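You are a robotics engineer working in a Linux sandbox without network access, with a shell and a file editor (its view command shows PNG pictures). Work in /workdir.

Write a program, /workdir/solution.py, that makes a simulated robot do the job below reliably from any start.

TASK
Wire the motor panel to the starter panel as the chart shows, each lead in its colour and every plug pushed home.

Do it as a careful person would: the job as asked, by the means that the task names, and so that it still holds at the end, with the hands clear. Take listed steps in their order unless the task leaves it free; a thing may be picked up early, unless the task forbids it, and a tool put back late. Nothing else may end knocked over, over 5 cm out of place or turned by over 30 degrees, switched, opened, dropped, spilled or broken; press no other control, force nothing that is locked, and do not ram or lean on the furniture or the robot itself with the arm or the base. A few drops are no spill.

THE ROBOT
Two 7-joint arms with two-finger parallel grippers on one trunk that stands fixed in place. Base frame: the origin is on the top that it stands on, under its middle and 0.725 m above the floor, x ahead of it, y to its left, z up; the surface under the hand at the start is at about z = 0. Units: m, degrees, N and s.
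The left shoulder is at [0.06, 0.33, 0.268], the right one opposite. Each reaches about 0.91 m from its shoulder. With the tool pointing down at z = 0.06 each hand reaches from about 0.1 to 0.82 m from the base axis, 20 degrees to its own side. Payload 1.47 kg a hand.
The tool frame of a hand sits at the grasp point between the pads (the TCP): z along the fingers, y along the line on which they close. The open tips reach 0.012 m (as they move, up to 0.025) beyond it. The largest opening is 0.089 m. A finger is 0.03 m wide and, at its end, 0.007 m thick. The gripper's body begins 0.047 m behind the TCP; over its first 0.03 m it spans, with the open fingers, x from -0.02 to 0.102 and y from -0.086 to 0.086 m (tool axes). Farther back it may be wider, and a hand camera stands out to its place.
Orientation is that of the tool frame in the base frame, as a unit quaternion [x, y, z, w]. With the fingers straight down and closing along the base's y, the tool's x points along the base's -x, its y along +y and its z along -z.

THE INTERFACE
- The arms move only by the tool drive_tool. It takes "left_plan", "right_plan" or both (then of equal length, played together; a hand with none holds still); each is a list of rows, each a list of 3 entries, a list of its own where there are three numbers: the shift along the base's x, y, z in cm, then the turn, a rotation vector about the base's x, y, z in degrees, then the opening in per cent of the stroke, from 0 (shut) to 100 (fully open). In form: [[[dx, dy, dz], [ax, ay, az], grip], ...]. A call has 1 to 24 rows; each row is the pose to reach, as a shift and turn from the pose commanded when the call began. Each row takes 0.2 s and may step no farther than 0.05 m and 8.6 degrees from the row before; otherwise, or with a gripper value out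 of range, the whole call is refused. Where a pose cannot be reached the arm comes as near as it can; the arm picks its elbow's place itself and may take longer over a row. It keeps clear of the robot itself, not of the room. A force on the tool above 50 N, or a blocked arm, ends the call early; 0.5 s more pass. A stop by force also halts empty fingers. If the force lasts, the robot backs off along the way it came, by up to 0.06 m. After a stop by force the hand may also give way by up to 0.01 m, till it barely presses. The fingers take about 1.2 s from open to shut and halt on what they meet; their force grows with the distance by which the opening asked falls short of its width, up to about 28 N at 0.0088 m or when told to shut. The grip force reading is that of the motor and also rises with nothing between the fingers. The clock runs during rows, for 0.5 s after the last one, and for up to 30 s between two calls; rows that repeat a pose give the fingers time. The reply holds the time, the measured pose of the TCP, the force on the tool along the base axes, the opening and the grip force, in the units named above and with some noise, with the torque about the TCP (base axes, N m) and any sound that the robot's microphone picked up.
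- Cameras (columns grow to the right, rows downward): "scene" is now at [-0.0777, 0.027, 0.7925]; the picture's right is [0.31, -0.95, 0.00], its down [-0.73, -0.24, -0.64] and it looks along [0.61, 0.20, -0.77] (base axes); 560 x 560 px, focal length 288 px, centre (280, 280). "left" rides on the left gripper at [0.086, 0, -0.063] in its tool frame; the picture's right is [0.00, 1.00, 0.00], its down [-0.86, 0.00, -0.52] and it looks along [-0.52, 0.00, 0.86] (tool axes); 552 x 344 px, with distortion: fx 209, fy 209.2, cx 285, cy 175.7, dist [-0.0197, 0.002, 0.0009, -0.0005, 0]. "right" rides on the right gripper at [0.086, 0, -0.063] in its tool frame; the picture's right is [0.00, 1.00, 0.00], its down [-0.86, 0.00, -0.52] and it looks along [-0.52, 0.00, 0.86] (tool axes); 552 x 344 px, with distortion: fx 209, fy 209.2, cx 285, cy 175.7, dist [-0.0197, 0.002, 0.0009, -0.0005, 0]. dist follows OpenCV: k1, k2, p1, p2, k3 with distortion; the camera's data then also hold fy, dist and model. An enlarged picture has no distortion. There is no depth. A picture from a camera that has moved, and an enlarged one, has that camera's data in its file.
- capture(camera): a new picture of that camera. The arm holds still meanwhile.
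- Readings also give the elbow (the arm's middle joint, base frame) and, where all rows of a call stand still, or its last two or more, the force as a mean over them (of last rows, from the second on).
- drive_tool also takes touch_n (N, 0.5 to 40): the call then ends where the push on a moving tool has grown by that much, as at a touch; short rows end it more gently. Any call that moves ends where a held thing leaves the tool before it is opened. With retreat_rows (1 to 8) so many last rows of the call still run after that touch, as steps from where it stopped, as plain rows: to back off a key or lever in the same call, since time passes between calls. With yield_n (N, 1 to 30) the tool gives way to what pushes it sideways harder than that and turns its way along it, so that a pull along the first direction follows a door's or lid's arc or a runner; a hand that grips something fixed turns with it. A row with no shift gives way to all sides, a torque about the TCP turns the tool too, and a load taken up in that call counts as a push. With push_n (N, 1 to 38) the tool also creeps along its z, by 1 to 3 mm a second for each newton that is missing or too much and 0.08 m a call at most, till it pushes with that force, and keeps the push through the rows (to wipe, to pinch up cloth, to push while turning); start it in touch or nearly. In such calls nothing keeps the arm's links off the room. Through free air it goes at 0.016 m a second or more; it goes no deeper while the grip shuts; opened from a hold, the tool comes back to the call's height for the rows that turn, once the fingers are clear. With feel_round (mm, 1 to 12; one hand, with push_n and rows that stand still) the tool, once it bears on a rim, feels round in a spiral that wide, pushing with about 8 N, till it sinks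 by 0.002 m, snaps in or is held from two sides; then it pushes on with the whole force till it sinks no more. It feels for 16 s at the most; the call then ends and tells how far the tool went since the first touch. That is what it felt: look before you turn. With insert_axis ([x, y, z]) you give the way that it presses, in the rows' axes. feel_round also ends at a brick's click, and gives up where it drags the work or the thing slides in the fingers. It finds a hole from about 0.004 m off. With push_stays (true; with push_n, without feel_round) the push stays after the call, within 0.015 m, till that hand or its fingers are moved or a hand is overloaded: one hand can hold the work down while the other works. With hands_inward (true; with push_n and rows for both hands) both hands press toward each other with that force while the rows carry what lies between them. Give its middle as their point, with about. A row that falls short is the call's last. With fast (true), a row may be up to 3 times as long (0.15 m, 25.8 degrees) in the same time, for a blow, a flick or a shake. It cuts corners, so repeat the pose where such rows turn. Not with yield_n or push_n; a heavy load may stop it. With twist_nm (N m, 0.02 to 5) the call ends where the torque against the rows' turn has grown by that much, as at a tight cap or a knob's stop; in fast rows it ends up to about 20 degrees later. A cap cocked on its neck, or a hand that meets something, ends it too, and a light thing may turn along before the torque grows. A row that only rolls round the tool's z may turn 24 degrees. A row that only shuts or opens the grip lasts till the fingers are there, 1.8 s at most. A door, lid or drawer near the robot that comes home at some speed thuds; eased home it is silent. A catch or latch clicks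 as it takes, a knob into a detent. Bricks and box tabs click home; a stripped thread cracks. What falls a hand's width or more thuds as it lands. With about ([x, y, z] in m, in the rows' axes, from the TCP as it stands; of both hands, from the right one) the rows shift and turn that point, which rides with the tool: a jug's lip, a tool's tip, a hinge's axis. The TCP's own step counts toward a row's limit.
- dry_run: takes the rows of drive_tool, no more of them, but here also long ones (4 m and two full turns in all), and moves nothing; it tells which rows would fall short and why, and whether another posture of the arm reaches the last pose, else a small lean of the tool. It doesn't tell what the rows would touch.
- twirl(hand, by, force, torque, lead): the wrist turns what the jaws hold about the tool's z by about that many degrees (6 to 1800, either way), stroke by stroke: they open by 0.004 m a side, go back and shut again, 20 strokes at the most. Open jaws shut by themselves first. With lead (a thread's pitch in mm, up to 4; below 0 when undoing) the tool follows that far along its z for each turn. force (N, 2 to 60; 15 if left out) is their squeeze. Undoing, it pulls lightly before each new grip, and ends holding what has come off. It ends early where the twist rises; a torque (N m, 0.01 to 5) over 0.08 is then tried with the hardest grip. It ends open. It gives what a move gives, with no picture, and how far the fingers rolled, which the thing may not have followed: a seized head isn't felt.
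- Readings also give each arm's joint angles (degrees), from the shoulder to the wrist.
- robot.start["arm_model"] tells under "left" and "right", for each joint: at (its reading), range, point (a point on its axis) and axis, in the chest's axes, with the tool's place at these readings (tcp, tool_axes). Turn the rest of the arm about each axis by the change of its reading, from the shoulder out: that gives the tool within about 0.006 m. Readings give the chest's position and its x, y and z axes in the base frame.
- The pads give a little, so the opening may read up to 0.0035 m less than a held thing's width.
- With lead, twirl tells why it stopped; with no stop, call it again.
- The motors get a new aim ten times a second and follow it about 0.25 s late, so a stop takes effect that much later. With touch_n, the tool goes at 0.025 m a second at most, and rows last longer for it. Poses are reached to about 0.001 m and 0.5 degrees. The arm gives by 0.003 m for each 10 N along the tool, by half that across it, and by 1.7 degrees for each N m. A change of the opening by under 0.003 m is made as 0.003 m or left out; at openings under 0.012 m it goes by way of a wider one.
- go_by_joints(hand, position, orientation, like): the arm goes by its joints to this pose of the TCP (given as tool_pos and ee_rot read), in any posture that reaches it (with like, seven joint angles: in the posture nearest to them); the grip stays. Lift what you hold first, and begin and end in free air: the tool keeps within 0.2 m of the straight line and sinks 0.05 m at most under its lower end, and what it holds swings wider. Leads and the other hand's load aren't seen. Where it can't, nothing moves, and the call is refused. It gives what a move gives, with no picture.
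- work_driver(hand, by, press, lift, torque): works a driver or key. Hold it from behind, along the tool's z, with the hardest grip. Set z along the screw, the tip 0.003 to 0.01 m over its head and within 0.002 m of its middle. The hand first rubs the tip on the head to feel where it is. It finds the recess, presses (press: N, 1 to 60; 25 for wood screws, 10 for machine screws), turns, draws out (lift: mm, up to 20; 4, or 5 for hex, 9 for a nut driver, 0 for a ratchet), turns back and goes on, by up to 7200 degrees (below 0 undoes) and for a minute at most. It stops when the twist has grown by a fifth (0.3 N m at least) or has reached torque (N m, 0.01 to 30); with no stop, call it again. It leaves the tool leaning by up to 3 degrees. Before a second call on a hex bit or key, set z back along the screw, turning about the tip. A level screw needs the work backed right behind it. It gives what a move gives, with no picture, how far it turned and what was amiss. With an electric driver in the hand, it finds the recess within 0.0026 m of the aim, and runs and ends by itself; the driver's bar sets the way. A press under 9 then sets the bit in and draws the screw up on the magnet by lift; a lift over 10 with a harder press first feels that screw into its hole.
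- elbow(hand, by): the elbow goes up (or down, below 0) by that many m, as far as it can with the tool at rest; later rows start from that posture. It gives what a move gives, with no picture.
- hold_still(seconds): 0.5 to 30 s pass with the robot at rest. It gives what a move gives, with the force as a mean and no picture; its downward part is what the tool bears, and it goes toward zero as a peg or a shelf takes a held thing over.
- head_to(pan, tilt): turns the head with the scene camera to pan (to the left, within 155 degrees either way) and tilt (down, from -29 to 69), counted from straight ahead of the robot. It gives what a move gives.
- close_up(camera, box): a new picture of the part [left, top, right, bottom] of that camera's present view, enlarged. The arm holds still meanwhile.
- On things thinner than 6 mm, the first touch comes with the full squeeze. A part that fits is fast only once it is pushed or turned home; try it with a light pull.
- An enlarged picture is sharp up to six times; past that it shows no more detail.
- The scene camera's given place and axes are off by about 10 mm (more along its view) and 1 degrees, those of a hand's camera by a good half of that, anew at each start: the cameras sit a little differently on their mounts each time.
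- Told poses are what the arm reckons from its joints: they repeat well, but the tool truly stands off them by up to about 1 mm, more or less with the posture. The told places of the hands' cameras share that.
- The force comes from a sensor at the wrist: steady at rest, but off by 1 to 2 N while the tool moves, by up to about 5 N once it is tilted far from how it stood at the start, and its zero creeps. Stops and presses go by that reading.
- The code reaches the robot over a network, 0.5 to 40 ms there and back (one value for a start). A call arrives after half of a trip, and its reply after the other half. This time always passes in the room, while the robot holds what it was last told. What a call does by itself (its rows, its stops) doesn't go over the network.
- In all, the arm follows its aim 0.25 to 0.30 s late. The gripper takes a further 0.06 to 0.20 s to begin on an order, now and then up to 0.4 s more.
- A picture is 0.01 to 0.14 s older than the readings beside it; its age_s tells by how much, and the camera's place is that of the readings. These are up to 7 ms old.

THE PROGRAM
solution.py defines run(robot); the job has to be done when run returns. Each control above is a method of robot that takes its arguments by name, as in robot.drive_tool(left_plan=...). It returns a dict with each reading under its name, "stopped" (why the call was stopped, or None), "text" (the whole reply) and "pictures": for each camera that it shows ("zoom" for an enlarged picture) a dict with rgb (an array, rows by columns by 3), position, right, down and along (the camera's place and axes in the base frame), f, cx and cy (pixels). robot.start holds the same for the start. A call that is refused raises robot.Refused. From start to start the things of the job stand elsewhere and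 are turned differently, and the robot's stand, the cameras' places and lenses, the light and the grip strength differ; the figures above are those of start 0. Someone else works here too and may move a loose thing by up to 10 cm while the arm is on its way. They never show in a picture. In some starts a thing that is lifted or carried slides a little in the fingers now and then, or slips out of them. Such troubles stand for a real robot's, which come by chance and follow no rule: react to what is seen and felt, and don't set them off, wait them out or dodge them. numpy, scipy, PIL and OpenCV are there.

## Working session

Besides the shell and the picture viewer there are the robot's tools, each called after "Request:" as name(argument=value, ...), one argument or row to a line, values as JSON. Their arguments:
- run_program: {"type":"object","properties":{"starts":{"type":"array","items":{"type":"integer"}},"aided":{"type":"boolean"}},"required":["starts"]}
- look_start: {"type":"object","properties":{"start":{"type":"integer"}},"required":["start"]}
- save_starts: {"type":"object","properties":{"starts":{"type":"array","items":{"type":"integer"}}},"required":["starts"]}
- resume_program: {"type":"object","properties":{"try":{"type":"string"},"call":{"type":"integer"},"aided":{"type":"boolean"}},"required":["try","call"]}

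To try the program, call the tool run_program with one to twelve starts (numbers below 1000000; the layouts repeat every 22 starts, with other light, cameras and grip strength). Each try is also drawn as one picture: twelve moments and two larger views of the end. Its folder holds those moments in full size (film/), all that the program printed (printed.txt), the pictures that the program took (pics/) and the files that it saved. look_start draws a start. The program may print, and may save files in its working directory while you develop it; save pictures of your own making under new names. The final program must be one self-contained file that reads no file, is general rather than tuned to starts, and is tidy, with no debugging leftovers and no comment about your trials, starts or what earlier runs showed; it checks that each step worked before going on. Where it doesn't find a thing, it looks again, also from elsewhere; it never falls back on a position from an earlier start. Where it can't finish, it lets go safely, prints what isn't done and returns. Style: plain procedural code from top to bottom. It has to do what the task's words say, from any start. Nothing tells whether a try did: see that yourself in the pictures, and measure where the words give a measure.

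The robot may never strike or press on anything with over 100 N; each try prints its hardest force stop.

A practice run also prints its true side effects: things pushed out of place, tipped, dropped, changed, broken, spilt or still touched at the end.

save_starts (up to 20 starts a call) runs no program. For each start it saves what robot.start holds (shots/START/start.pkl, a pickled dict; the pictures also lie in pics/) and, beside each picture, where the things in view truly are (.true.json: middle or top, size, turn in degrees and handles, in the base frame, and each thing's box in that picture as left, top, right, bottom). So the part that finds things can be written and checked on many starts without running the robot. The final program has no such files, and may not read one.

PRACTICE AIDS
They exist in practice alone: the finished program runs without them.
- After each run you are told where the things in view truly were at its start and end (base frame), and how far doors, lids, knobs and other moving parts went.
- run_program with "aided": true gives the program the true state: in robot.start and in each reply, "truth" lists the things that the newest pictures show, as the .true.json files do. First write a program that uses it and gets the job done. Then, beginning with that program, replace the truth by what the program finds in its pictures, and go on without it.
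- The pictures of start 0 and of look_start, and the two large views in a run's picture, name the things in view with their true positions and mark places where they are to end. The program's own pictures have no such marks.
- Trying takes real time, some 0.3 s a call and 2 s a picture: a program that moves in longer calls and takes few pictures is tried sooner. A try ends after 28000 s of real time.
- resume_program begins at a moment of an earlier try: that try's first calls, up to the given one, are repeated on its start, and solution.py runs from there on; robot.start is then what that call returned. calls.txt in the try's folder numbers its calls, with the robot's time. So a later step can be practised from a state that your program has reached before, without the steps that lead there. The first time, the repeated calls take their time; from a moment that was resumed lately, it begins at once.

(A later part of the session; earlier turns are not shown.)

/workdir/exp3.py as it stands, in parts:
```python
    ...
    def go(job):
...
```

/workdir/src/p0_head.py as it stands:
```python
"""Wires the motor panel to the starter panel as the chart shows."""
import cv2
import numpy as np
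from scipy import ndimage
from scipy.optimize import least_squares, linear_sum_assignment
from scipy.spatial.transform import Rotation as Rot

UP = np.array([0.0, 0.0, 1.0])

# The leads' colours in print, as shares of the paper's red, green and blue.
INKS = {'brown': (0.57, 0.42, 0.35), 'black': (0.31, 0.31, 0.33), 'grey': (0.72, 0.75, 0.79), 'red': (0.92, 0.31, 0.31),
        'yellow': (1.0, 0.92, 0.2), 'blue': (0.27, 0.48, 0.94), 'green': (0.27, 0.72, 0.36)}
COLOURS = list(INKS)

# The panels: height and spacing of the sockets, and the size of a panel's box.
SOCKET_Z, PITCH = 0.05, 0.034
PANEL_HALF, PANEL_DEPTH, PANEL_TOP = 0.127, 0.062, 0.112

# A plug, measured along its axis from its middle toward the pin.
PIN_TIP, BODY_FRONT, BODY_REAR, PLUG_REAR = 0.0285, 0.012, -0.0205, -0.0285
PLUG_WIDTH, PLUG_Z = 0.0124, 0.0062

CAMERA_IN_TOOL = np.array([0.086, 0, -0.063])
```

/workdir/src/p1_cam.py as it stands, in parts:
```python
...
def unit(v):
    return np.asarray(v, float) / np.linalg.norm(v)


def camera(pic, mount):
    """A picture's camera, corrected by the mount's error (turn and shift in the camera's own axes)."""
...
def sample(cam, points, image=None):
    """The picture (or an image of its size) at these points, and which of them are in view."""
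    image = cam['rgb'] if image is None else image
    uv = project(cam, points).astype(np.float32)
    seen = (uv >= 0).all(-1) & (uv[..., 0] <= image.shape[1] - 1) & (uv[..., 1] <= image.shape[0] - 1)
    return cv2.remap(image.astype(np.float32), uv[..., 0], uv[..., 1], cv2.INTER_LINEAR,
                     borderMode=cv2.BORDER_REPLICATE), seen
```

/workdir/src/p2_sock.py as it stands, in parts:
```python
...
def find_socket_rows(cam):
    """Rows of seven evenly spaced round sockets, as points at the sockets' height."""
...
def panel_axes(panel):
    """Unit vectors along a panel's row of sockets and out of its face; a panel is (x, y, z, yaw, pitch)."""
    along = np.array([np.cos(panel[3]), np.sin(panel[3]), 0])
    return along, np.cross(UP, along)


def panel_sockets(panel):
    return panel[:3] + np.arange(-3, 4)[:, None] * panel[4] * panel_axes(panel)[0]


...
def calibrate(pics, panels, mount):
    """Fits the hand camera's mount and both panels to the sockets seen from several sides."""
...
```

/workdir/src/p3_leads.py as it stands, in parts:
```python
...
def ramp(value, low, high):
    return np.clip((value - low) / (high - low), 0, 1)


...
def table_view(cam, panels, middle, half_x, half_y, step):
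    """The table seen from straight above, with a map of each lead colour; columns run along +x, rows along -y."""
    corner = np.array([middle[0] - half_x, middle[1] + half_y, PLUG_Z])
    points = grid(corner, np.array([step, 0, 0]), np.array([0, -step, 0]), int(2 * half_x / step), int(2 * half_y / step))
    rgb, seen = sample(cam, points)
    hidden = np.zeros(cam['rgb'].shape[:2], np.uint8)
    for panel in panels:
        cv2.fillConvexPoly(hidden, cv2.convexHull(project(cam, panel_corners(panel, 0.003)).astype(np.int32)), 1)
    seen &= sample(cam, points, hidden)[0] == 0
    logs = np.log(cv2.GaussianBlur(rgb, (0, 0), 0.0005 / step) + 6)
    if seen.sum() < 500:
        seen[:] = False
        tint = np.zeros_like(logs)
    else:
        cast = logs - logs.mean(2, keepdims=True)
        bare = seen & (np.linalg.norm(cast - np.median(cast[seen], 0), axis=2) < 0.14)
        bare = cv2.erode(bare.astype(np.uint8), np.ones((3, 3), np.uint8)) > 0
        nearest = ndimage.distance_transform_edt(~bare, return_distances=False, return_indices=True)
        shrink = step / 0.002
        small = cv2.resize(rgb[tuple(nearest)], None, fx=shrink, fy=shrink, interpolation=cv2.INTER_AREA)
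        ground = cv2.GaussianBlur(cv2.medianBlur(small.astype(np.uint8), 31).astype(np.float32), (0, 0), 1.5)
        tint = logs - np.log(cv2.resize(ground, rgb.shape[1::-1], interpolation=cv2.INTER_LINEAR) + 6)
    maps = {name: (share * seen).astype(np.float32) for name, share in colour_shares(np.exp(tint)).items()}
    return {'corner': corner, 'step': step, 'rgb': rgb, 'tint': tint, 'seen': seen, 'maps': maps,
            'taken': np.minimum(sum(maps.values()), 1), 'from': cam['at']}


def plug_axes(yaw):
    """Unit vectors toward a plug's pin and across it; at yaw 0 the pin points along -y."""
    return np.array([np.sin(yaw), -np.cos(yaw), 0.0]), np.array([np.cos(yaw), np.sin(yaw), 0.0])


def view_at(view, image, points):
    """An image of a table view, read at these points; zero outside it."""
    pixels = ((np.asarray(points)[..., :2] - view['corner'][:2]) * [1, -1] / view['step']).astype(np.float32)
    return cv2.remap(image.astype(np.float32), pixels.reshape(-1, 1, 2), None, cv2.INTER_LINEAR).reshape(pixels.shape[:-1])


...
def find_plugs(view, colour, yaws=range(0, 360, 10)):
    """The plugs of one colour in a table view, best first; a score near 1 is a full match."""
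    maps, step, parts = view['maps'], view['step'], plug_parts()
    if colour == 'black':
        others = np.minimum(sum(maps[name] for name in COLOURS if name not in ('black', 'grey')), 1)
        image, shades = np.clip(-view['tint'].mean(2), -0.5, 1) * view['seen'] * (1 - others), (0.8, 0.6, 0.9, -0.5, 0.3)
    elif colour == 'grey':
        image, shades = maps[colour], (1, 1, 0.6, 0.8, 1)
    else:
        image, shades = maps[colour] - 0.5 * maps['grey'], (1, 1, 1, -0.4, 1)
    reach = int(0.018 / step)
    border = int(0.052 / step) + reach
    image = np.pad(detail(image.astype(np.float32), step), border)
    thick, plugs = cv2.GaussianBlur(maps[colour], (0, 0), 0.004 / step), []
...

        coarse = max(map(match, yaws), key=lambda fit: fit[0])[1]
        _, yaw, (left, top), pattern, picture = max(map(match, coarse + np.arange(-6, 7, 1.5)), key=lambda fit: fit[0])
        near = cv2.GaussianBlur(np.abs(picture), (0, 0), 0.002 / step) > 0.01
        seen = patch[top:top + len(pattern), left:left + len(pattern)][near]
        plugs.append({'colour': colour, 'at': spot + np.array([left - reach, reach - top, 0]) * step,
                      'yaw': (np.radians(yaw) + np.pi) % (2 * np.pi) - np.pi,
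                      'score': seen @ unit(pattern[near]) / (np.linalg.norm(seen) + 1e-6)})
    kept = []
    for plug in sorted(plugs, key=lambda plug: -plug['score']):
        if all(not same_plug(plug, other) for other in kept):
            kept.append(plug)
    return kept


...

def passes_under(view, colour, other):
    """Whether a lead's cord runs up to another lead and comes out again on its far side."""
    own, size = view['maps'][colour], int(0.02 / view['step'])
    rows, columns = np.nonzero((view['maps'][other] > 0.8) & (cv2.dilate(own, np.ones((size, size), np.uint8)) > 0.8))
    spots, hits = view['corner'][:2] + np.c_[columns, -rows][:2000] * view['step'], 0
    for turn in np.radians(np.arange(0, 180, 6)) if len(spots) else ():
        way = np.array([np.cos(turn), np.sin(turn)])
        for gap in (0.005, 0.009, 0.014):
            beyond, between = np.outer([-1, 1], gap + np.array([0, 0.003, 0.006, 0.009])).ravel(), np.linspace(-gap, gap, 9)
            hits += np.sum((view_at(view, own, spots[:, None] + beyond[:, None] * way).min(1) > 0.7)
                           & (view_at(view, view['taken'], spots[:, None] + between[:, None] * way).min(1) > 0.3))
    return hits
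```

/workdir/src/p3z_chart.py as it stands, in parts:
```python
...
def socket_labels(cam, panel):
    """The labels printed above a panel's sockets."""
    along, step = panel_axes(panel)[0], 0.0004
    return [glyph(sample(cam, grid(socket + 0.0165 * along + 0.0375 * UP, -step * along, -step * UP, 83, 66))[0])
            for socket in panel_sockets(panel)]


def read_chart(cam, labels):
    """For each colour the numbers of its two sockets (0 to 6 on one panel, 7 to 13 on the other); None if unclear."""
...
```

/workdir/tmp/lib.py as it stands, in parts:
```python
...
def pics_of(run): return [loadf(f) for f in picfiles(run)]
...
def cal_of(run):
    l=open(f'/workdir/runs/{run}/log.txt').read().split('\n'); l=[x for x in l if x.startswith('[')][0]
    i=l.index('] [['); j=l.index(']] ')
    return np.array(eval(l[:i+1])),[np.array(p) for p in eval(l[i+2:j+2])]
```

View /workdir/tmp/a.png

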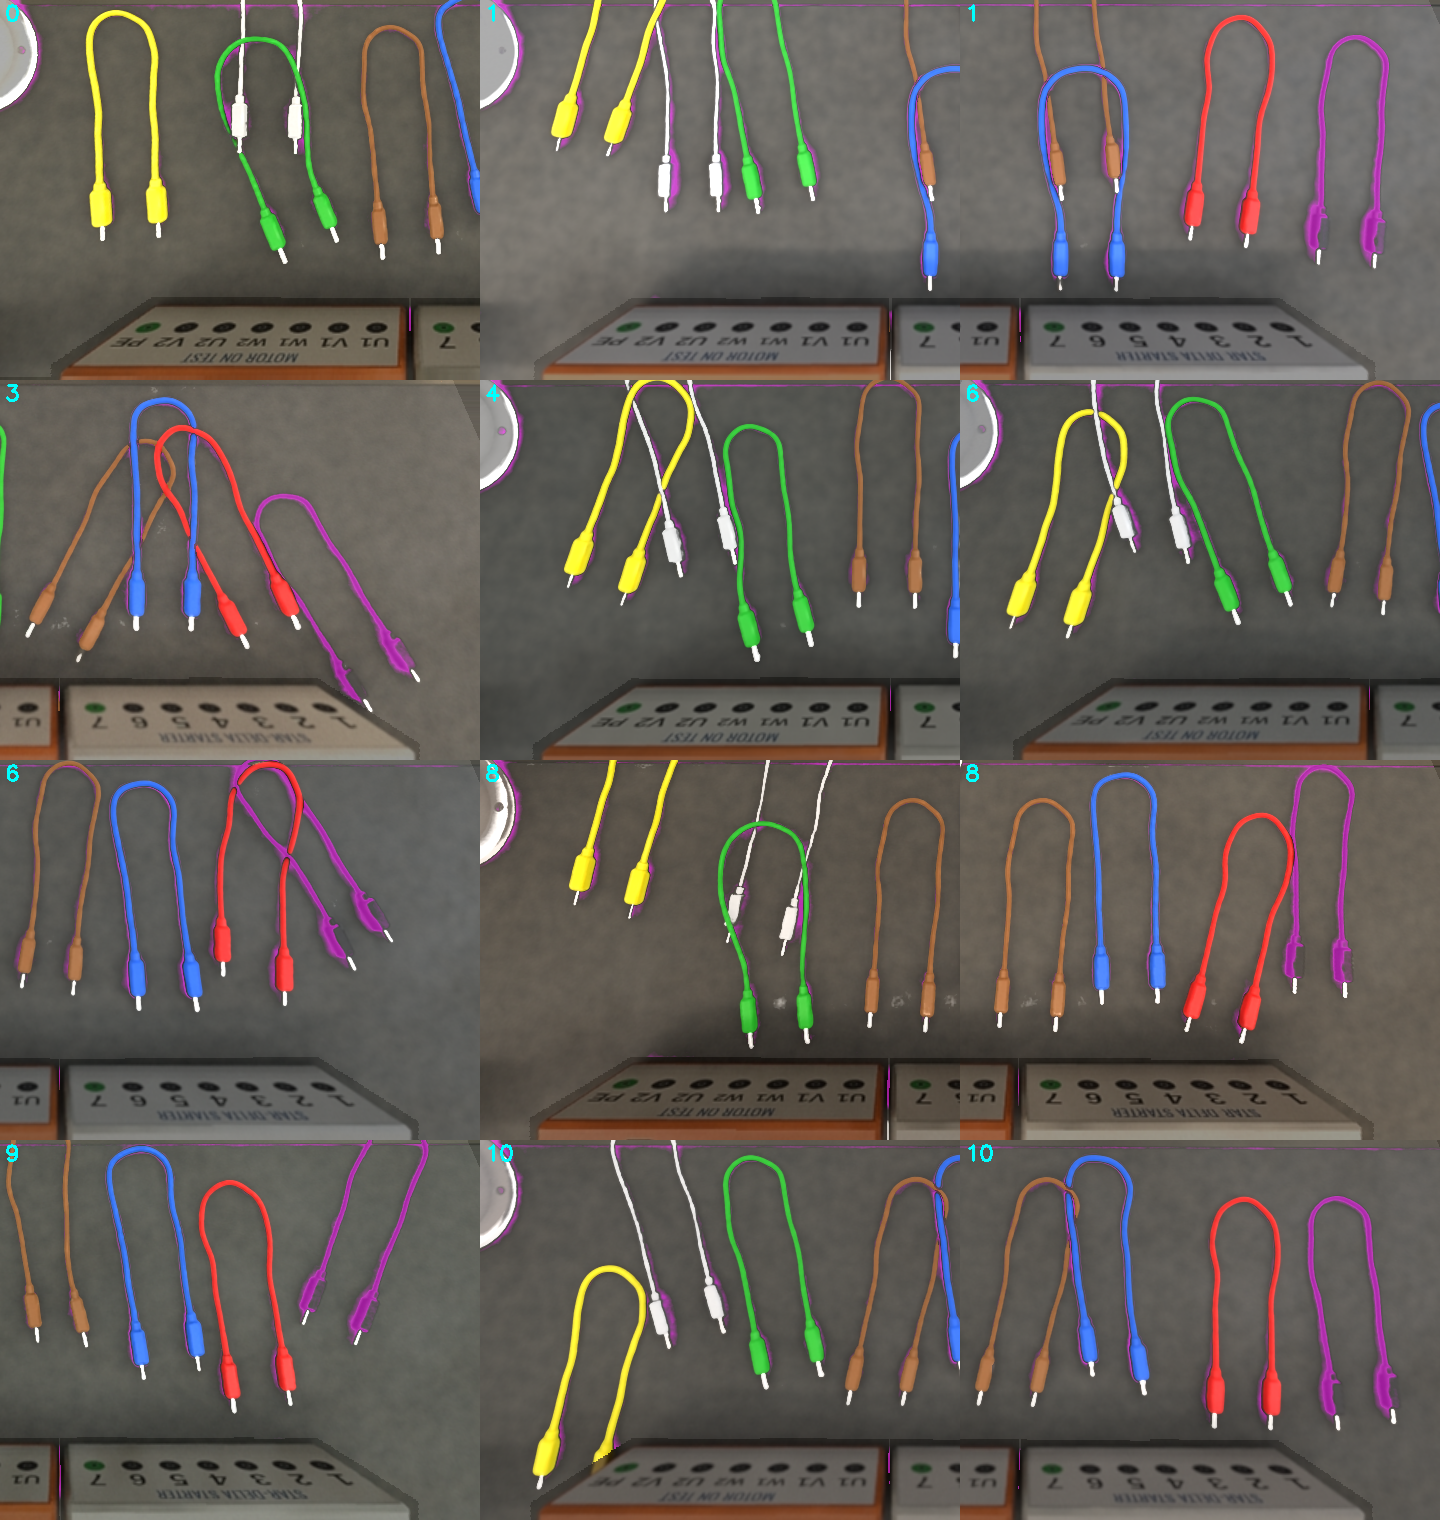

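```bash
cd /workdir; python - <<'E'
s=open('src/p0_head.py').read()
s=s[:s.index('CAMERA_IN_TOOL')]+'''# The left arm and its hand.
SHOULDER = np.array([0.06, 0.33, 0.268])
CAMERA_IN_TOOL = np.array([0.086, 0, -0.063])
FINGER_TIP = 0.0257
OPEN, AJAR, SHUT = 100, 24, 0

# The work: how far behind its middle a plug is gripped, the height of the hand that carries it,
# the room that the fingers need beside a wired cord, and how far a cord spans without dragging its other plug.
GRIP_BACK, CARRY_Z, ROOM, CORD_SPAN = 0.01, 0.145, 0.04, 0.27
'''
s=s.replace('import cv2\n','from itertools import product\n\nimport cv2\n').replace('as the chart shows."""\n','as the chart shows."""\n')
open('src/p0_head.py','w').write(s)

s=open('src/p3_leads.py').read()
s=s.replace("""    seen &= sample(cam, points, hidden)[0] == 0
""","""    seen &= (sample(cam, points, hidden)[0] == 0) & (np.linalg.norm((points - SHOULDER)[..., :2], axis=2) > 0.085)
""")
s=s.replace("""    return {'corner': corner, 'step': step, 'rgb': rgb, 'tint': tint, 'seen': seen, 'maps': maps,
            'taken': np.minimum(sum(maps.values()), 1), 'from': cam['at']}""","""    solid = sum(maps.values()) - maps['black'] * ramp(tint.mean(2), -0.9, -0.6)
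    return {'corner': corner, 'step': step, 'from': cam['at'], 'rgb': rgb, 'light': tint.mean(2) * seen, 'seen': seen, 'maps': maps,
            'solid': np.minimum(solid, 1)}""")
s=s.replace("np.clip(-view['tint'].mean(2), -0.5, 1) * view['seen'] * (1 - others)","np.clip(-view['light'], -0.5, 1) * (1 - others)")
a=s.index('def passes_under')
s=s[:a]+'''def passes_under(view, colour, other):
    """Whether a lead's cord runs up to another lead and comes out again on its far side."""
    own, top = (view['maps'][name] * view['solid'] for name in (colour, other))
    size = int(0.02 / view['step'])
    rows, columns = np.nonzero((top > 0.7) & (cv2.dilate(own, np.ones((size, size), np.uint8)) > 0.7))
    spots, hits = view['corner'][:2] + np.c_[columns, -rows][:2000] * view['step'], 0
    for turn, gap in product(np.radians(np.arange(0, 180, 6)), (0.005, 0.009, 0.014) if len(spots) else ()):
        way = np.array([np.cos(turn), np.sin(turn)])
        beyond, between = np.outer([-1, 1], gap + np.array([0, 0.003, 0.006, 0.009])).ravel(), np.linspace(-gap, gap, 9)
        hits += np.sum((view_at(view, own, spots[:, None] + beyond[:, None] * way).min(1) > 0.6)
                       & (view_at(view, view['solid'], spots[:, None] + between[:, None] * way).mean(1) > 0.7))
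    return hits >= 5
'''
s=s.replace("image.astype(np.float32), pixels.reshape","image.astype(np.float32, copy=False), pixels.reshape")
open('src/p3_leads.py','w').write(s)
E
cat > src/p4_move.py <<'E'


# ---------------------------------------------------------------- moving the left hand

def attitude(angles):
    """The tool pointing down with its camera toward +y, leant toward -y (pitch) and +x (roll), then turned (yaw)."""
    yaw, pitch, roll = angles
    return Rot.from_euler('xyz', [-pitch, -roll, yaw], degrees=True) * Rot.from_matrix([[0, 1, 0], [1, 0, 0], [0, 0, -1]])


def tool_at(job):
    return np.array(job['now']['left_tool_pos'])


def heard(job, sound):
    return any(line.startswith('heard') and sound in line for line in job['now']['text'].split('\n'))


def drive(job, rows, **options):
    """Plays rows on the left arm; tells whether they ran to their end."""
    job['now'] = job['robot'].drive_tool(left_plan=rows, **options)
    job['popped'] |= heard(job, 'pop')
    trace(job)
    return not job['now']['stopped']


def stay(job, count=1, **options):
    """Plays rows that stand still: time for the fingers, or for a push."""
    return drive(job, [[[0, 0, 0], [0, 0, 0], job['opening']]] * count, **options)


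def set_opening(job, opening):
    job['opening'] = opening
    stay(job)


def rows_to(job, position, angles, shares):
    """Rows for these shares of the straight way to a pose."""
    shift, turn = position - tool_at(job), np.subtract(angles, job['angles'])
    back = Rot.from_quat(job['now']['left_ee_rot']).inv()
    return [[(100 * share * shift).tolist(), (attitude(job['angles'] + share * turn) * back).as_rotvec(degrees=True).tolist(),
             job['opening']] for share in shares]


def read_angles(job, yaw_near):
    """The tool's yaw, pitch and roll, with the yaw counted within half a turn of the given one."""
    turn = Rot.from_quat(job['now']['left_ee_rot']) * attitude((0, 0, 0)).inv()
    pitch, roll, yaw = turn.as_euler('xyz', degrees=True) * [-1, -1, 1]
    return np.array([yaw_near + (yaw - yaw_near + 180) % 360 - 180, pitch, roll])


def move(job, position, angles=None, opening=None, **options):
    """Moves the tool in a straight line; tells whether it arrived."""
    angles = job['angles'] if angles is None else np.array(angles, float)
    job['opening'] = job['opening'] if opening is None else opening
    share = 0
    while share < 1:
        job['angles'] = read_angles(job, job['angles'][0])
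        count = int(max(np.linalg.norm(position - tool_at(job)) / 0.04, np.abs(angles - job['angles']).sum() / 7.5)) + 1
        shares = np.arange(1, min(count, 22) + 1) / count
        share, aim = shares[-1], job['angles'] + shares[-1] * (angles - job['angles'])
        arrived = drive(job, rows_to(job, position, angles, shares), **options)
        job['angles'] = read_angles(job, (aim[0] + job['angles'][0]) / 2)
        if not arrived or np.abs(job['angles'] - aim).max() > 4:
            return False
    job['angles'] = angles
    return np.linalg.norm(tool_at(job) - position) < 0.005


def look(job, box=None):
    """A picture of the left hand's camera, whole or a part of it enlarged."""
    if box is None:
        return job['robot'].capture(camera='left')['pictures']['left']
    return job['robot'].close_up(camera='left', box=list(box))['pictures']['zoom']


def aim_camera(job, target, angles, distance, below):
    """Moves the camera to where it sees a point from that far, so many degrees below the picture's middle."""
    slant = np.radians(31 + below)
    seen_at = CAMERA_IN_TOOL + distance * np.array([-np.sin(slant), 0, np.cos(slant)])
    return move(job, target - attitude(angles).apply(seen_at), angles)


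def in_reach(position, turn):
    """Whether the wrist is neither too near the shoulder nor too far from it, with the tool in this pose."""
    axis = turn.apply(UP)
    arm = position - 0.247 * axis - SHOULDER
    return 0.156 < np.linalg.norm(arm - 0.076 * unit(arm - (arm @ axis) * axis)) < 0.64


def least_roll(position, yaw=0, pitch=0):
    """The angles that reach a point with the tool leaning least along x."""
    choices = [(yaw, pitch, roll) for roll in range(0, 50, 5)]
    return next((angles for angles in choices if in_reach(position + [0.01, 0, 0.01], attitude(angles))), choices[-1])
E
cat > src/p5_start.py <<'E'


# ---------------------------------------------------------------- getting ready

def park_right_hand(robot):
    shift = np.array([0.48, -0.14, 0.48]) - robot.start['right_tool_pos']
    count = min(int(np.linalg.norm(shift) / 0.04) + 1, 24)
    robot.drive_tool(right_plan=[[(100 * shift * k / count).tolist(), [0, 0, 0], OPEN] for k in range(1, count + 1)])


def find_panels(job):
    """Looks for the two rows of sockets; tells whether they were found."""
    job['angles'] = np.array([0, 35.0, 0])
    job['now'] = job['robot'].go_by_joints(hand='left', position=[0.5, 0.18, 0.24], orientation=attitude(job['angles']).as_quat().tolist(),
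                                           like=[5, 0, 0, 110, 35, 70, 80])
    for x, y, pitch, distance in ((0.5, 0.07, 35, 0.32), (0.5, 0.07, 45, 0.29), (0.44, 0.1, 35, 0.36), (0.56, 0.04, 35, 0.36)):
        aim_camera(job, np.array([x, y, SOCKET_Z]), (0, pitch, 0), distance, -15)
        rows = find_socket_rows(camera(look(job), job['mount']))
        if len(rows) == 2:
            job['panels'] = [np.r_[row[3], np.arctan2(*(row[6] - row[0])[1::-1]), np.linalg.norm(row[6] - row[0]) / 6] for row in rows]
            return True
    return False


def measure_panels(job):
    """Measures the sockets' places from several sides and takes the pictures of their labels."""
    pics, fronts = [], {}
    for extra in (0, 0.03):
        for n, yaw, pitch, below in ((0, 0, 50, -20), (0, -28, 30, -10), (0, 0, 5, 8), (1, 0, 5, 8), (1, 28, 30, -10), (1, 0, 50, -20)):
            aim_camera(job, job['panels'][n][:3], (yaw, pitch, 0), 0.22 + extra, below)
            pics.append(look(job))
            if pitch == 50:
                fronts[n] = look(job, (145, 20, 425, 196))
        job['mount'], job['panels'], count, error = calibrate(pics, job['panels'], job['mount'])
        log(job['mount'].tolist(), [p.tolist() for p in job['panels']], count, error)
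        if count >= 35 and error < 0.25:
            job['sockets'] = np.vstack([panel_sockets(panel) for panel in job['panels']])
            job['labels'] = [label for n in (0, 1) for label in socket_labels(camera(fronts[n], job['mount']), job['panels'][n])]
            return True
    return False


def read_wiring(job):
    """Reads the chart behind the panels, and works out the line that each cord will take once it is wired."""
    for shift, pitch, box in (((0, 0, 0), 59, (135, 45, 445, 240)), ((0.05, 0.04, 0), 62, (105, 25, 465, 250)),
                              ((-0.05, 0.06, 0.03), 55, (85, 10, 485, 260)), ((0, 0.1, 0), 65, (45, 0, 525, 300))):
        move(job, job['panels'][1][:3] + [-0.01, 0.075, 0.27] + shift, (0, pitch, 0))
        job['wiring'] = read_chart(camera(look(job, box), job['mount']), job['labels'])
        if job['wiring']:
            job['arcs'] = {colour: cord_arc(*job['sockets'][list(pair)]) for colour, pair in job['wiring'].items()}
            return True
    return False


def cord_arc(first, second):
    """The outline, seen from above and in mm, of a lead that hangs between two sockets."""
    half, turn = (second - first) / 2, np.linspace(0, np.pi, 20)[:, None]
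    bulge = (0.042 + np.sin(turn) * (0.245 - 1.03 * np.linalg.norm(half))) * unit(np.cross(UP, half))
    return np.float32(1000 * np.vstack([second, first + half + np.cos(turn) * half + bulge, first])[:, :2])
E
cat > src/p6_plan.py <<'E'


# ---------------------------------------------------------------- what lies where, and what to do next

def empty_sockets(job, colour):
    return [n for n in job['wiring'][colour] if n not in job['seated']]


def wired_leads(job):
    return [colour for colour in COLOURS if not empty_sockets(job, colour)]


def grip_point(plug):
    return plug['at'] - GRIP_BACK * plug_axes(plug['yaw'])[0]


def room(job, point, colours):
    """How far a point lies outside the arcs of these leads."""
    return min((-cv2.pointPolygonTest(job['arcs'][colour], (1000 * point[:2]).tolist(), True) / 1000 for colour in colours), default=1)


def clutter(views, plug, whole=False):
    """How much lies where the fingers come down beside a plug; or, for a whole new place, how much of other leads lies there."""
    view = min(views, key=lambda view: abs(view['from'][0] - plug['at'][0]))
    sides = np.linspace(-0.024, 0.024, 25) if whole else np.outer([-1, 1], np.linspace(0.0105, 0.02, 6)).ravel()
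    lengths = np.linspace(-0.035, 0.03, 25) if whole else np.linspace(-0.026, 0.006, 17)
    points = plug['at'] + np.array(list(product(lengths, sides))) @ plug_axes(plug['yaw'])
    own = view_at(view, view['maps'][plug['colour']], points) if whole else 0
    return np.mean(view_at(view, view['solid'], points) * (1 - own))


def grip_poses(job, plug, most=35):
    """The hand's poses for taking a plug off the table, the most upright first."""
    leans = sorted(product(range(-30, 31, 10), range(-35, 36, 5)), key=lambda lean: 1.01 * abs(lean[0]) + abs(lean[1]))
    body = np.array(list(product(np.linspace(-0.03, 0.04, 5), np.linspace(-0.066, 0.066, 7), (-0.047, -0.085))))
    body = np.vstack([body, list(product((0.07, 0.102), (-0.025, 0.025), (-0.047,))), list(product((-0.02, 0.02), (-0.03, 0.03), (0,)))])
    for pitch, roll in leans:
        angles = (np.degrees(plug['yaw']), pitch, roll)
        if np.hypot(pitch, roll) > most:
            continue
        turn = attitude(angles)
        axis = turn.apply(UP)
        lowest = turn.apply(list(product((-0.011, 0.011), (-0.0177, 0.0177), (FINGER_TIP,))))[:, 2].min()
        position = grip_point(plug) - axis * (lowest + PLUG_Z) / axis[2]
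        if in_reach(position, turn) and not any(inside_panel(panel, position + turn.apply(body)) for panel in job['panels']):
            yield position, angles


def inside_panel(panel, points):
    along, out = ((points - panel[:3]) @ np.transpose(panel_axes(panel))).T
    return np.any((np.abs(along) < PANEL_HALF + 0.004) & (out < 0.004) & (out > -PANEL_DEPTH - 0.004) & (points[:, 2] < PANEL_TOP + 0.004))


def trouble(job, views, plug):
    """How hard a plug is to take: 0 if it lies free, 8 or more if it had better be left."""
    pose = next(grip_poses(job, plug), None)
    if pose is None:
        return 50
    lean = np.hypot(*pose[1][1:])
    cramped = 10 * ramp(ROOM - room(job, grip_point(plug), wired_leads(job)), 0, 0.02)
    misses = sum(np.linalg.norm(plug['at'] - place) < 0.015 for place in job['misses'])
    return (lean > 0) + (lean / 15) ** 2 + cramped + 10 * clutter(views, plug) + 3 * misses + 10 * max(0.72 - plug['score'], 0)


def look_down(job, x, y, z):
    """A view of the table with the camera at this place."""
    place = np.array([x, y, z])
    angles = least_roll(place - attitude((0, -10, 10)).apply(CAMERA_IN_TOOL), 0, -10)
    move(job, place - attitude(angles).apply(CAMERA_IN_TOOL), angles, OPEN)
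    middle = [x + z * np.tan(np.radians(angles[2])) / 2, job['sockets'][:, 1].mean() + 0.08]
    return table_view(camera(look(job, (115, 0, 455, 214)), job['mount']), job['panels'], middle, 0.62 * z, 0.215, 0.0027 * z)


def is_seated(job, view, plug):
    """Whether a plug in a table view is one that sits in a socket, and is only seen against the table."""
    behind = [view['from'] + (job['sockets'][n] + [0, 0.02, 0] - view['from']) * view['from'][2] / (view['from'][2] - SOCKET_Z)
              for n in job['wiring'][plug['colour']] if n in job['seated']]
    return any(np.linalg.norm(plug['at'] - spot) < 0.03 for spot in behind)


def survey(job):
    """Looks at the table, from more places while a plug is missing; returns the views and the loose plugs."""
    (near, y, _), far = job['sockets'][0], job['sockets'][13, 0]
    places = sorted([(near, y + 0.155, 0.42), (far - 0.06, y + 0.155, 0.42)], key=lambda place: abs(place[0] - tool_at(job)[0]))
    places += [(far + 0.01, y + 0.13, 0.3), ((near + far) / 2, y + 0.19, 0.33), (near - 0.06, y + 0.08, 0.33)]
    views, found = [], {colour: [] for colour in COLOURS if empty_sockets(job, colour)}
    for place in places:
        views.append(look_down(job, *place))
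        for colour in found:
            seen = found[colour] + [plug for plug in find_plugs(views[-1], colour) if not is_seated(job, views[-1], plug)]
            found[colour] = distinct(seen)[:len(empty_sockets(job, colour))]
        if all(sum(plug['score'] > 0.7 for plug in plugs) == len(empty_sockets(job, colour)) for colour, plugs in found.items()):
            break
    plugs = [plug for plugs in found.values() for plug in plugs if plug['score'] > 0.6]
    for plug in plugs:
        plug['trouble'] = trouble(job, views, plug)
        plug['under'] = any(passes_under(view, plug['colour'], other) for view in views for other in found if other != plug['colour'])
    log('survey', len(views), *('\n      %s %s yaw %.0f s%.2f t%.1f%s' % (p['colour'], p['at'][:2].round(3), np.degrees(p['yaw']), p['score'], p['trouble'], ' under' * p['under']) for p in plugs))
    return views, plugs


def place_cost(job, views, plugs, plug, colours):
    """How poor a new place for a plug is: near these leads' arcs, on other leads, or close to other plugs."""
    crowd = sum(ramp(0.05 - np.linalg.norm((plug['at'] - other['at']) * [1, 0.7, 0]), 0, 0.025) for other in plugs)
    return 10 * ramp(ROOM + 0.006 - room(job, grip_point(plug), colours), 0, 0.025) + 8 * clutter(views, plug, True) + 4 * crowd


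def parking_place(job, views, plugs, plug):
    """Where to put a plug so that it is easy to take, and stays so when the other leads are wired."""
    others = [other for other in plugs if other is not plug]
    colours = [colour for colour in COLOURS if colour != plug['colour']]
    tied = [job['sockets'][n] + [0, 0.04, 0] for n in job['wiring'][plug['colour']] if n in job['seated']]
    choices = []
    for x, y in product(job['sockets'][0, 0] + np.arange(-0.06, 0.5, 0.015), job['sockets'][0, 1] + np.arange(0.09, 0.226, 0.015)):
        spot = dict(plug, at=np.array([x, y, PLUG_Z]), yaw=0.0)
        way = np.linalg.norm(spot['at'] - plug['at'])
        if way > 0.025 and in_reach(grip_point(spot) + [0.008 * np.sign(x - 0.5), 0, 0.02], attitude((0, 0, 0))):
            passed = np.linspace(plug['at'], spot['at'], 8)[1:]
            rammed = sum(np.linalg.norm(passed - other['at'], axis=1).min() < 0.028 for other in others)
            taut = sum(100 * max(np.linalg.norm(spot['at'] - end) - CORD_SPAN + 0.03, 0) for end in tied)
            choices.append((place_cost(job, views, others, spot, colours) + 8 * way + 2 * rammed + taut, spot['at']))
    return min(choices, key=lambda choice: choice[0])[1]


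def landing_place(job, views, plugs, colour, socket):
    """The cost and the place for setting down the free plug of a hanging lead whose other plug goes to this socket."""
    others = [other for other in plugs if other['colour'] != colour]
    end, choices = job['sockets'][socket] + [0, 0.04, 0], []
    for back, out in product(np.arange(0.08, 0.23, 0.02), (0.165, 0.18, 0.195)):
        spot = {'colour': colour, 'at': (end + [-back, out, 0]) * [1, 1, 0] + PLUG_Z * UP, 'yaw': -np.pi / 2}
        if np.hypot(back, out) < CORD_SPAN + 0.005 and spot['at'][0] > SHOULDER[0] + 0.22:
            choices.append((place_cost(job, views, others, spot, wired_leads(job)) + 5 * (out - back), spot['at']))
    return min(choices, key=lambda choice: choice[0], default=(50, None))


def ways_to_wire(job, views, plugs, colour):
    """The next steps that would advance a lead, each with its cost."""
    own, empty = [plug for plug in plugs if plug['colour'] == colour], empty_sockets(job, colour)
    ways = []
    if len(empty) == 1:
        socket, = set(job['wiring'][colour]) - set(empty)
        ways = [(plug['trouble'], {'plug': plug, 'socket': empty[0]}) for plug in own]
        cost, landing = landing_place(job, views, plugs, colour, socket)
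        return ways + [(6 + min(cost, 4) + 3 * job['unplugged'].count(colour), {'unplug': socket, 'socket': socket, 'landing': landing})]
    for plug in own:
        cost, landing = landing_place(job, views, plugs, colour, empty[1])
        ways.append((plug['trouble'] + 3 + 2 * plug['under'] + max(cost, 0), {'plug': plug, 'socket': empty[1], 'landing': landing}))
        for second, socket in product([other for other in own if other is not plug], empty):
            end = job['sockets'][socket] * [1, 1, 0] + [0, 0.04, PLUG_Z]
            way = second['at'] - end
            dragged = max(np.linalg.norm(way) - CORD_SPAN - 0.02, 0)
            after = dict(second, at=second['at'] - dragged * unit(way), yaw=np.arctan2(way[0], -way[1]))
            others = [other for other in plugs if other['colour'] != colour]
            later = second['trouble'] if dragged < 0.005 else 1 + 20 * dragged + trouble(job, views, after) + place_cost(job, views, others, after, [])
            side = np.sign(plug['at'][0] - second['at'][0])
            twisted = (side > 0) != (socket == empty[1])
            crossed = side * (end[0] - second['at'][0]) < -0.01
            ways.append((plug['trouble'] + later + 0.7 * twisted + 3 * crossed, {'plug': plug, 'socket': socket}))
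    return ways


def next_step(job, views, plugs):
    """Chooses what to do: wire a plug, or first move one that is in the way or awkward to hold. None if nothing can be done."""
    open_leads = [colour for colour in COLOURS if empty_sockets(job, colour)]
    begun = [colour for colour in open_leads if len(empty_sockets(job, colour)) == 1]
    plans = []
    for colour in begun or open_leads:
        blockers = [plug for plug in plugs if plug['colour'] != colour and room(job, grip_point(plug), [colour]) < ROOM]
        extra = sum(1 + min(plug['trouble'], 10) for plug in blockers) + 4 * any(plug['under'] for plug in plugs if plug['colour'] == colour)
        plans += [(cost + extra, step, blockers) for cost, step in ways_to_wire(job, views, plugs, colour) if cost < 50]
        log('   plan', colour, round(extra, 1), np.round([c for c, _ in ways_to_wire(job, views, plugs, colour)], 1))
    if not plans:
        return None
    _, step, blockers = min(plans, key=lambda plan: plan[0])
    movable = [plug for plug in blockers if plug['trouble'] < (8 if begun else 2.5)]
    if movable:
        plug = min(movable, key=lambda plug: plug['trouble'] - 20 * plug['at'][1])
        return {'plug': plug, 'park': parking_place(job, views, plugs, plug)}
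    if 'plug' in step and next(grip_poses(job, step['plug'], 0), None) is None:
        return {'plug': step['plug'], 'park': parking_place(job, views, plugs, step['plug'])}
    return step
E
cat > src/p7_work.py <<'E'


# ---------------------------------------------------------------- handling plugs

def holds_plug(job):
    return 0.0105 < job['now']['left_gripper_width'] < 0.0129


def let_go(job):
    """Opens the fingers a little and draws the hand up."""
    set_opening(job, AJAR)
    move(job, tool_at(job) - 0.025 * attitude(job['angles']).apply(UP), touch_n=8)
    move(job, np.r_[tool_at(job)[:2], max(CARRY_Z, tool_at(job)[2])])


def workable(job, poses):
    """The first of these poses that the arm reaches, coming from above; with its yaw counted the way the wrist can turn."""
    for _, (position, (yaw, pitch, roll)) in zip(range(6), poses):
        for angles in [(yaw, pitch, roll)] * (yaw < 110) + [(yaw - 360, pitch, roll)] * (yaw > 50):
            rows = rows_to(job, position + 0.1 * UP, angles, (0.25, 0.5, 0.75, 1)) + rows_to(job, position, angles, (1,))
            text = job['robot'].dry_run(left_plan=rows)['text']
            if text.startswith('every row is in reach'):
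                return position, angles
            log('   dry', position, angles, text[:200])
    return None


def take(job, plug):
    """Looks closely at a plug and grips it; tells whether it is held. Notes how deep in the fingers it sits."""
    job['misses'].append(plug['at'])
    pose = workable(job, grip_poses(job, plug))
    if pose is None:
        return False
    turn = attitude(pose[1])
    over = grip_point(plug) + turn.apply([-0.02, 0, -0.14])
    if not move(job, np.r_[over[:2], max(over[2], CARRY_Z)], pose[1], AJAR):
        return False
    view = table_view(camera(look(job, (170, 48, 400, 192)), job['mount']), job['panels'], plug['at'], 0.065, 0.065, 0.0006)
    yaws = np.degrees(plug['yaw']) + np.add.outer([0, 180], [-20, -10, 0, 10, 20]).ravel()
    near = [seen for seen in find_plugs(view, plug['colour'], yaws) if np.linalg.norm(seen['at'] - plug['at']) < 0.02]
    log('   near', [(p['at'][:2].round(4), round(np.degrees(p['yaw'])), round(p['score'], 2), round(clutter([view], p), 2)) for p in near], pose)
    if not near or near[0]['score'] < 0.6 or np.cos(near[0]['yaw'] - plug['yaw']) < 0:
        return False
    turned = np.degrees(np.arcsin(np.sin(near[0]['yaw'] - plug['yaw'])))
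    position, angles = pose[0] + grip_point(near[0]) - grip_point(plug), np.add(pose[1], [turned, 0, 0])
    axis, leaning = attitude(angles).apply(UP), np.any(angles[1:])
    position = position + UP * (-0.002 if leaning else 0.0048 if clutter([view], near[0]) > 0.03 else 0.0018)
    job['careful'] = plug['under'] or room(job, position, wired_leads(job)) < ROOM
    guarded = 0.07 if room(job, position, wired_leads(job)) < ROOM else 0.018
    if move(job, position - 0.08 * axis, angles) and move(job, position - guarded * axis):
        move(job, position, touch_n=5)
    if tool_at(job)[2] < position[2] + 0.0055:
        if leaning:
            move(job, tool_at(job) - 0.0015 * UP)
        set_opening(job, SHUT)
        if job['now']['left_gripper_width'] > 0.0129 and not leaning and tool_at(job)[2] < FINGER_TIP + 0.005:
            set_opening(job, AJAR)
            move(job, np.r_[position[:2], FINGER_TIP + 0.006])
            set_opening(job, SHUT)
    if job['opening'] != SHUT or not holds_plug(job):
        let_go(job)
        return False
    job['misses'].pop()
    job['depth'] = (PLUG_Z - tool_at(job)[2]) / axis[2]
    return True


def set_down(job, place):
    """Lowers the held plug onto the table at this place and lets go."""
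    low = place * [1, 1, 0] + [0, GRIP_BACK, job['depth'] + PLUG_Z + 0.001]
    if tool_at(job)[2] > low[2] + 0.025:
        move(job, low + 0.02 * UP, (0, 0, 0))
    if tool_at(job)[2] > low[2] + 0.003:
        move(job, np.r_[tool_at(job)[:2], low[2]], touch_n=4)
    let_go(job)


def park(job, plug, place):
    """Moves the held plug to a new place: along the table if another lead lies on it, else just above the table."""
    height = job['depth'] + PLUG_Z + (0.002 if plug['under'] else 0.018)
    if not plug['under']:
        move(job, tool_at(job) + 0.016 * UP)
    guard = {'touch_n': 7} if job['careful'] else {}
    move(job, place * [1, 1, 0] + [0, GRIP_BACK, height], (0, 0, 0), **guard)
    set_down(job, place)


def carry(job, position, angles=None):
    """Moves the held plug, slowly and feeling for a snag where cords are tangled; tells whether it got there."""
    return move(job, position, angles, **({'touch_n': 6} if job['careful'] else {})) and holds_plug(job)


def hoist(job, landing):
    """Lifts the whole lead till its other plug hangs free, and sets that plug down at the landing place."""
    over = np.array([landing[0] - 0.025, landing[1] - 0.05, 0.46])
    top = np.array([np.clip(tool_at(job)[0], job['sockets'][0, 0], job['sockets'][13, 0] - 0.05), over[1], over[2]])
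    return (carry(job, top, least_roll(top)) and carry(job, over, least_roll(over)) and stay(job, 3)
            and carry(job, over - 0.11 * UP) and carry(job, over + [0.1, -0.02, -0.21], (0, 0, 0)))


def socket_pose(job, socket, out):
    """The hand's place and angles that hold a plug in line with a socket, its grip point so far out from the panel."""
    panel = job['panels'][socket // 7]
    return job['sockets'][socket] + out * panel_axes(panel)[1] + job['depth'] * UP, (np.degrees(panel[3]), 0, 0)


def push_home(job, socket):
    """Pushes on a held plug whose pin is in its socket, till it snaps; tells whether it did."""
    inward = -panel_axes(job['panels'][socket // 7])[1]
    for force in (24, 32, 37):
        turn = attitude(socket_pose(job, socket, 0)[1])
        pin = np.array([-GRIP_BACK - BODY_FRONT - 0.008, 0, job['depth']])
        if np.abs(read_angles(job, 0) - socket_pose(job, socket, 0)[1]).max() > 1.5:
            move(job, tool_at(job) + Rot.from_quat(job['now']['left_ee_rot']).apply(pin) - turn.apply(pin), socket_pose(job, socket, 0)[1])
        stay(job, 12, push_n=force, insert_axis=inward.tolist())
        if heard(job, 'snap'):
            return True
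    return False


def insert(job, socket):
    """Puts the held plug into a socket; tells whether it stays there."""
    inward = -panel_axes(job['panels'][socket // 7])[1]
    before, angles = socket_pose(job, socket, GRIP_BACK + PIN_TIP + 0.005)
    if not (carry(job, np.r_[(before - 0.015 * inward)[:2], CARRY_Z], angles) and carry(job, before - 0.005 * inward + 0.02 * UP)):
        return False
    for search in (4, 8):
        if not (move(job, before, angles, touch_n=8) and holds_plug(job)):
            return False
        look(job, (205, 215, 365, 315))
        stay(job, 3, push_n=12, insert_axis=inward.tolist(), feel_round=search)
        if heard(job, 'snap') or ((tool_at(job) - before) @ inward > 0.0085 and push_home(job, socket)):
            return True
        look(job, (205, 215, 365, 315))
        move(job, tool_at(job) - 0.025 * inward, angles)
    return False


def grip_seated(job, socket, proud=0.0):
    """Grips a plug that sits in a socket, so far short of home."""
    job['depth'], job['careful'] = FINGER_TIP + 0.0018 - PLUG_Z, False
    position, angles = socket_pose(job, socket, GRIP_BACK + BODY_FRONT + 0.002 + proud)
    if move(job, np.r_[position[:2], CARRY_Z], angles, AJAR) and move(job, position + 0.04 * UP) and move(job, position, touch_n=5):
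        set_opening(job, SHUT)
        if holds_plug(job):
            return True
    let_go(job)
    return False


def do_step(job, step, views, plugs):
    """Carries out one step; afterwards the hand is empty and above the work."""
    log('STEP', {k: (v['colour'], v['at'][:2].round(3)) if k == 'plug' else v for k, v in step.items()})
    if 'unplug' in step:
        colour = next(colour for colour in COLOURS if step['unplug'] in job['wiring'][colour])
        job['unplugged'].append(colour)
        if not grip_seated(job, step['unplug']):
            return
        move(job, tool_at(job) + [0, 0.03, 0])
        job['seated'].discard(step['unplug'])
        plug = {'colour': colour, 'at': tool_at(job) * [1, 1, 0]}
    else:
        plug = step['plug']
        if not take(job, plug):
            return
    if 'park' in step:
        park(job, plug, step['park'])
        return
    lifted = np.r_[(tool_at(job) - 0.02 * plug_axes(np.radians(job['angles'][0]))[0])[:2], CARRY_Z]
    if carry(job, lifted) and ('landing' not in step or hoist(job, step['landing'])) and insert(job, step['socket']):
        job['seated'].add(step['socket'])
        if job['now']['left_contact_force'][1] > 4:
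            move(job, tool_at(job) + [0, 0.005, 0], touch_n=3)
        let_go(job)
    elif holds_plug(job):
        job['misses'].append(plug['at'])
        place = parking_place(job, views, plugs, plug)
        job['careful'] = True
        carry(job, np.r_[tool_at(job)[:2], max(tool_at(job)[2], CARRY_Z - 0.02)])
        carry(job, np.r_[place[0], place[1] + GRIP_BACK, CARRY_Z - 0.02], (0, 0, 0))
        set_down(job, place)
    else:
        let_go(job)


def check_sockets(job):
    for panel in job['panels']:
        move(job, panel[:3] + [0, 0.06, 0.24] - attitude((0, -15, 0)).apply(CAMERA_IN_TOOL), (0, -15, 0), OPEN)
        look(job, (155, 60, 415, 222))


def run(robot):
    job = {'robot': robot, 'now': robot.start, 'opening': OPEN, 'mount': np.zeros(6), 'seated': set(), 'misses': [], 'unplugged': [],
           'popped': False}
    park_right_hand(robot)
    if not (find_panels(job) and measure_panels(job) and read_wiring(job)):
        print('Nothing is wired: the panels or the chart could not be made out.')
        return
    for _ in range(45):
        if len(job['seated']) == 14:
            break
        views, plugs = survey(job)
        step = next_step(job, views, plugs)
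        if step is None:
            break
        do_step(job, step, views, plugs)
    check_sockets(job)
    print('seated', len(job['seated']), job['popped'], job['now']['clock'])
E
python - <<'E'
s=open('/workdir/src/p3_leads.py').read()
old=s[s.index("    kept = []\n    for plug in sorted(plugs"):s.index("def passes_under")]
s=s.replace(old,'''    return distinct(plugs)


def distinct(plugs):
    """The plugs, best first, without second sightings of the same one."""
    kept = []
    for plug in sorted(plugs, key=lambda plug: -plug['score']):
        if not any((np.abs(plug_axes(other['yaw']) @ (plug['at'] - other['at'])) < [0.04, 0.011]).all() for other in kept):
            kept.append(plug)
    return kept


''')
s=s.replace("return np.array([np.sin(yaw), -np.cos(yaw), 0.0]), np.array([np.cos(yaw), np.sin(yaw), 0.0])","return np.array([[np.sin(yaw), -np.cos(yaw), 0.0], [np.cos(yaw), np.sin(yaw), 0.0]])")
open('/workdir/src/p3_leads.py','w').write(s)
E
cat > dev_trace.py <<'E'


def log(*a):
    open('log.txt', 'a').write(' '.join(str(x) for x in a) + '\n')


def trace(job):
    r = job['now']
    extra = [l[:110] for l in r['text'].split('\n') if not l.startswith(('left_', 'right_', 'chest', 'head pan', 'clock', 'left joints', 'right joints', 'hardest', 'stops so'))]
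    log('      ', r['clock'], r['left_tool_pos'], np.round(read_angles(job, 0)), 'F', r['left_contact_force'], 'w', r['left_gripper_width'], extra or '')


np.set_printoptions(precision=4, suppress=True, linewidth=170, legacy='1.25')
E
python - <<'E'
import numpy as np
from scipy.spatial.transform import Rotation as Rot
print((Rot.from_euler('z', -90, degrees=True) * Rot.from_quat([0, 1, 0, 0])).as_matrix().round(3))
import sys; sys.path.insert(0,'/workdir/tmp')
from lib import *
slant=np.radians(31-15); print(np.array([.5,.07,.05])-attitude((0,35,0)).apply(CAMERA_IN_TOOL + .32 * np.array([-np.sin(slant), 0, np.cos(slant)])))
E
```

```text
[[-0.  1.  0.]
 [ 1.  0.  0.]
 [ 0.  0. -1.]]
[0.5    0.2121 0.2491]
```

```bash
cd /workdir; sed -i 's/position=\[0.5, 0.18, 0.24\]/position=[0.5, 0.21, 0.25]/' src/p5_start.py; cd tmp; cat > t15.py <<'E'
import lib, time, sys
from lib import *
lib.log=lambda *a: print(*a)
W={'brown': (6, 13), 'black': (5, 12), 'grey': (4, 11), 'red': (2, 10), 'yellow': (1, 9), 'blue': (3, 8), 'green': (0, 7)}
for s in map(int,sys.argv[1:]):
    P=pics_of(f'011_start{s}'); m,p=cal_of(f'011_start{s}')
    job={'mount':m,'panels':p,'wiring':W,'seated':set(),'misses':[],'unplugged':[],'now':{'left_tool_pos':[.3,.2,.3]}}
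    job['sockets']=np.vstack([panel_sockets(x) for x in p]); job['arcs']={c:cord_arc(*job['sockets'][list(q)]) for c,q in W.items()}
    lib.look_down=lambda job,x,y,z: table_view(camera(P[12 if x<.5 else 13],m),p,[x,.155],.26,.215,.00113)
    t=time.time(); print('== start',s)
    v,pl=lib.survey(job); t1=time.time()
    st=lib.next_step(job,v,pl)
    print({k: (v['colour'], v['at'][:2].round(3)) if k == 'plug' else v for k, v in st.items()},round(t1-t,1),round(time.time()-t1,1))
E
python t15.py 0 1 3
```

```text
== start 0
survey 2 
      brown [0.47  0.151] yaw 5 s0.95 t0.0 
      brown [0.526 0.156] yaw 5 s0.92 t0.0 
      black [0.857 0.115] yaw 2 s0.83 t5.1 
      black [0.8   0.118] yaw -5 s0.81 t2.0 
      grey [0.33  0.256] yaw -2 s0.88 t1.5 under 
      grey [0.385 0.255] yaw 0 s0.86 t1.6 under 
      red [0.676 0.158] yaw -20 s0.94 t0.0 
      red [0.728 0.138] yaw -18 s0.93 t0.0 
      yellow [0.191 0.168] yaw 3 s0.87 t2.2 
      yellow [0.247 0.172] yaw 4 s0.85 t0.4 
      blue [0.625 0.194] yaw 13 s0.94 t0.0 
      blue [0.571 0.181] yaw 13 s0.94 t0.0 
      green [0.417 0.165] yaw 22 s0.95 t0.0 
      green [0.365 0.144] yaw 22 s0.95 t0.0
   plan brown 4.0 [3.4 0.  3.7 3.4 0.7 0. ]
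   plan black 7.0 [ 8.5 20.9 10.1  5.4 16.   7.8]
   plan grey 10.0 [6.9 6.1 8.3 7.  3.8 6.7]
   plan red 6.0 [3.4 6.2 0.7 3.4 9.1 3. ]
   plan yellow 5.0 [5.8 5.7 8.3 4.  3.4 3.8]
   plan blue 6.6 [3.8 3.7 0.  3.8 0.  0.7]
   plan green 6.0 [3.9 3.7 0.  3.9 0.  3.7]
{'plug': ('blue', array([0.625, 0.194])), 'park': array([0.6552, 0.2546, 0.0062])} 8.2 1.5
== start 1
survey 2 
      brown [0.538 0.208] yaw 9 s0.94 t1.6 under 
      brown [0.593 0.216] yaw 9 s0.90 t1.9 under 
      black [0.855 0.142] yaw -3 s0.79 t3.8 
      black [0.798 0.145] yaw -3 s0.78 t1.4 
      grey [0.327 0.197] yaw 3 s0.83 t0.0 
      grey [0.276 0.197] yaw -2 s0.76 t0.0 
      red [0.674 0.169] yaw -7 s0.94 t0.0 
      red [0.729 0.161] yaw -7 s0.93 t0.0 
      yellow [0.173 0.257] yaw -15 s0.92 t4.2 
      yellow [0.227 0.251] yaw -18 s0.91 t1.6 
      blue [0.597 0.118] yaw 0 s0.93 t0.0 
      blue [0.54  0.119] yaw 0 s0.93 t0.0 
      green [0.362 0.195] yaw 11 s0.95 t0.0 
      green [0.418 0.207] yaw 13 s0.94 t0.0
   plan brown 8.0 [7.  3.5 7.2 7.4 7.2 3.5]
   plan black 8.5 [ 7.2 17.9  8.3  4.8 12.8  6. ]
   plan grey 9.5 [ 3.   0.7  9.3  3.   3.  13.3]
   plan red 6.6 [ 3.  10.   0.7  3.  10.6  3. ]
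   plan yellow 7.6 [ 7.3  8.8 21.7  4.7  6.5 16.7]
   plan blue 4.6 [3.2 3.7 0.  3.2 0.  0.7]
   plan green 3.0 [3.2 0.  3.7 3.2 3.7 0. ]
{'plug': ('grey', array([0.327, 0.197])), 'park': array([0.3112, 0.255 , 0.0062])} 8.0 0.9
== start 3
survey 2 
      brown [0.479 0.15 ] yaw -27 s0.96 t0.0 under 
      brown [0.529 0.124] yaw -27 s0.93 t1.4 under 
      black [0.841 0.104] yaw 34 s0.82 t5.0 
      black [0.794 0.074] yaw 34 s0.78 t50.0 
      grey [0.336 0.163] yaw 18 s0.82 t0.0 
      grey [0.283 0.147] yaw 10 s0.77 t0.0 
      red [0.674 0.139] yaw 27 s0.94 t0.0 under 
      red [0.726 0.16 ] yaw 25 s0.92 t0.0 under 
      yellow [0.13  0.098] yaw -23 s0.91 t0.0 
      yellow [0.182 0.075] yaw -21 s0.87 t1.4 
      blue [0.577 0.159] yaw 0 s0.92 t0.0 under 
      blue [0.632 0.159] yaw 0 s0.91 t0.0 under 
      green [0.433 0.145] yaw -3 s0.95 t0.0 
      green [0.377 0.147] yaw -3 s0.93 t0.0
   plan brown 8.0 [5.  1.5 5.2 6.4 2.2 1.5]
   plan black 8.5 [ 8.  61.1 58.  53.  60.4 55.7]
   plan grey 8.5 [3.  0.7 8.3 3.  3.  9.6]
   plan red 12.5 [ 5.1  8.9  0.7  5.1 11.3  3. ]
   plan yellow 8.5 [ 3.   4.4 57.4  4.4  2.1 12.8]
   plan blue 9.5 [5.  0.  0.7 5.  3.7 3. ]
   plan green 5.5 [3.  3.7 0.  3.  0.  3.7]
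{'plug': ('grey', array([0.336, 0.163])), 'park': array([0.2803, 0.2249, 0.0062])} 8.7 1.6
```

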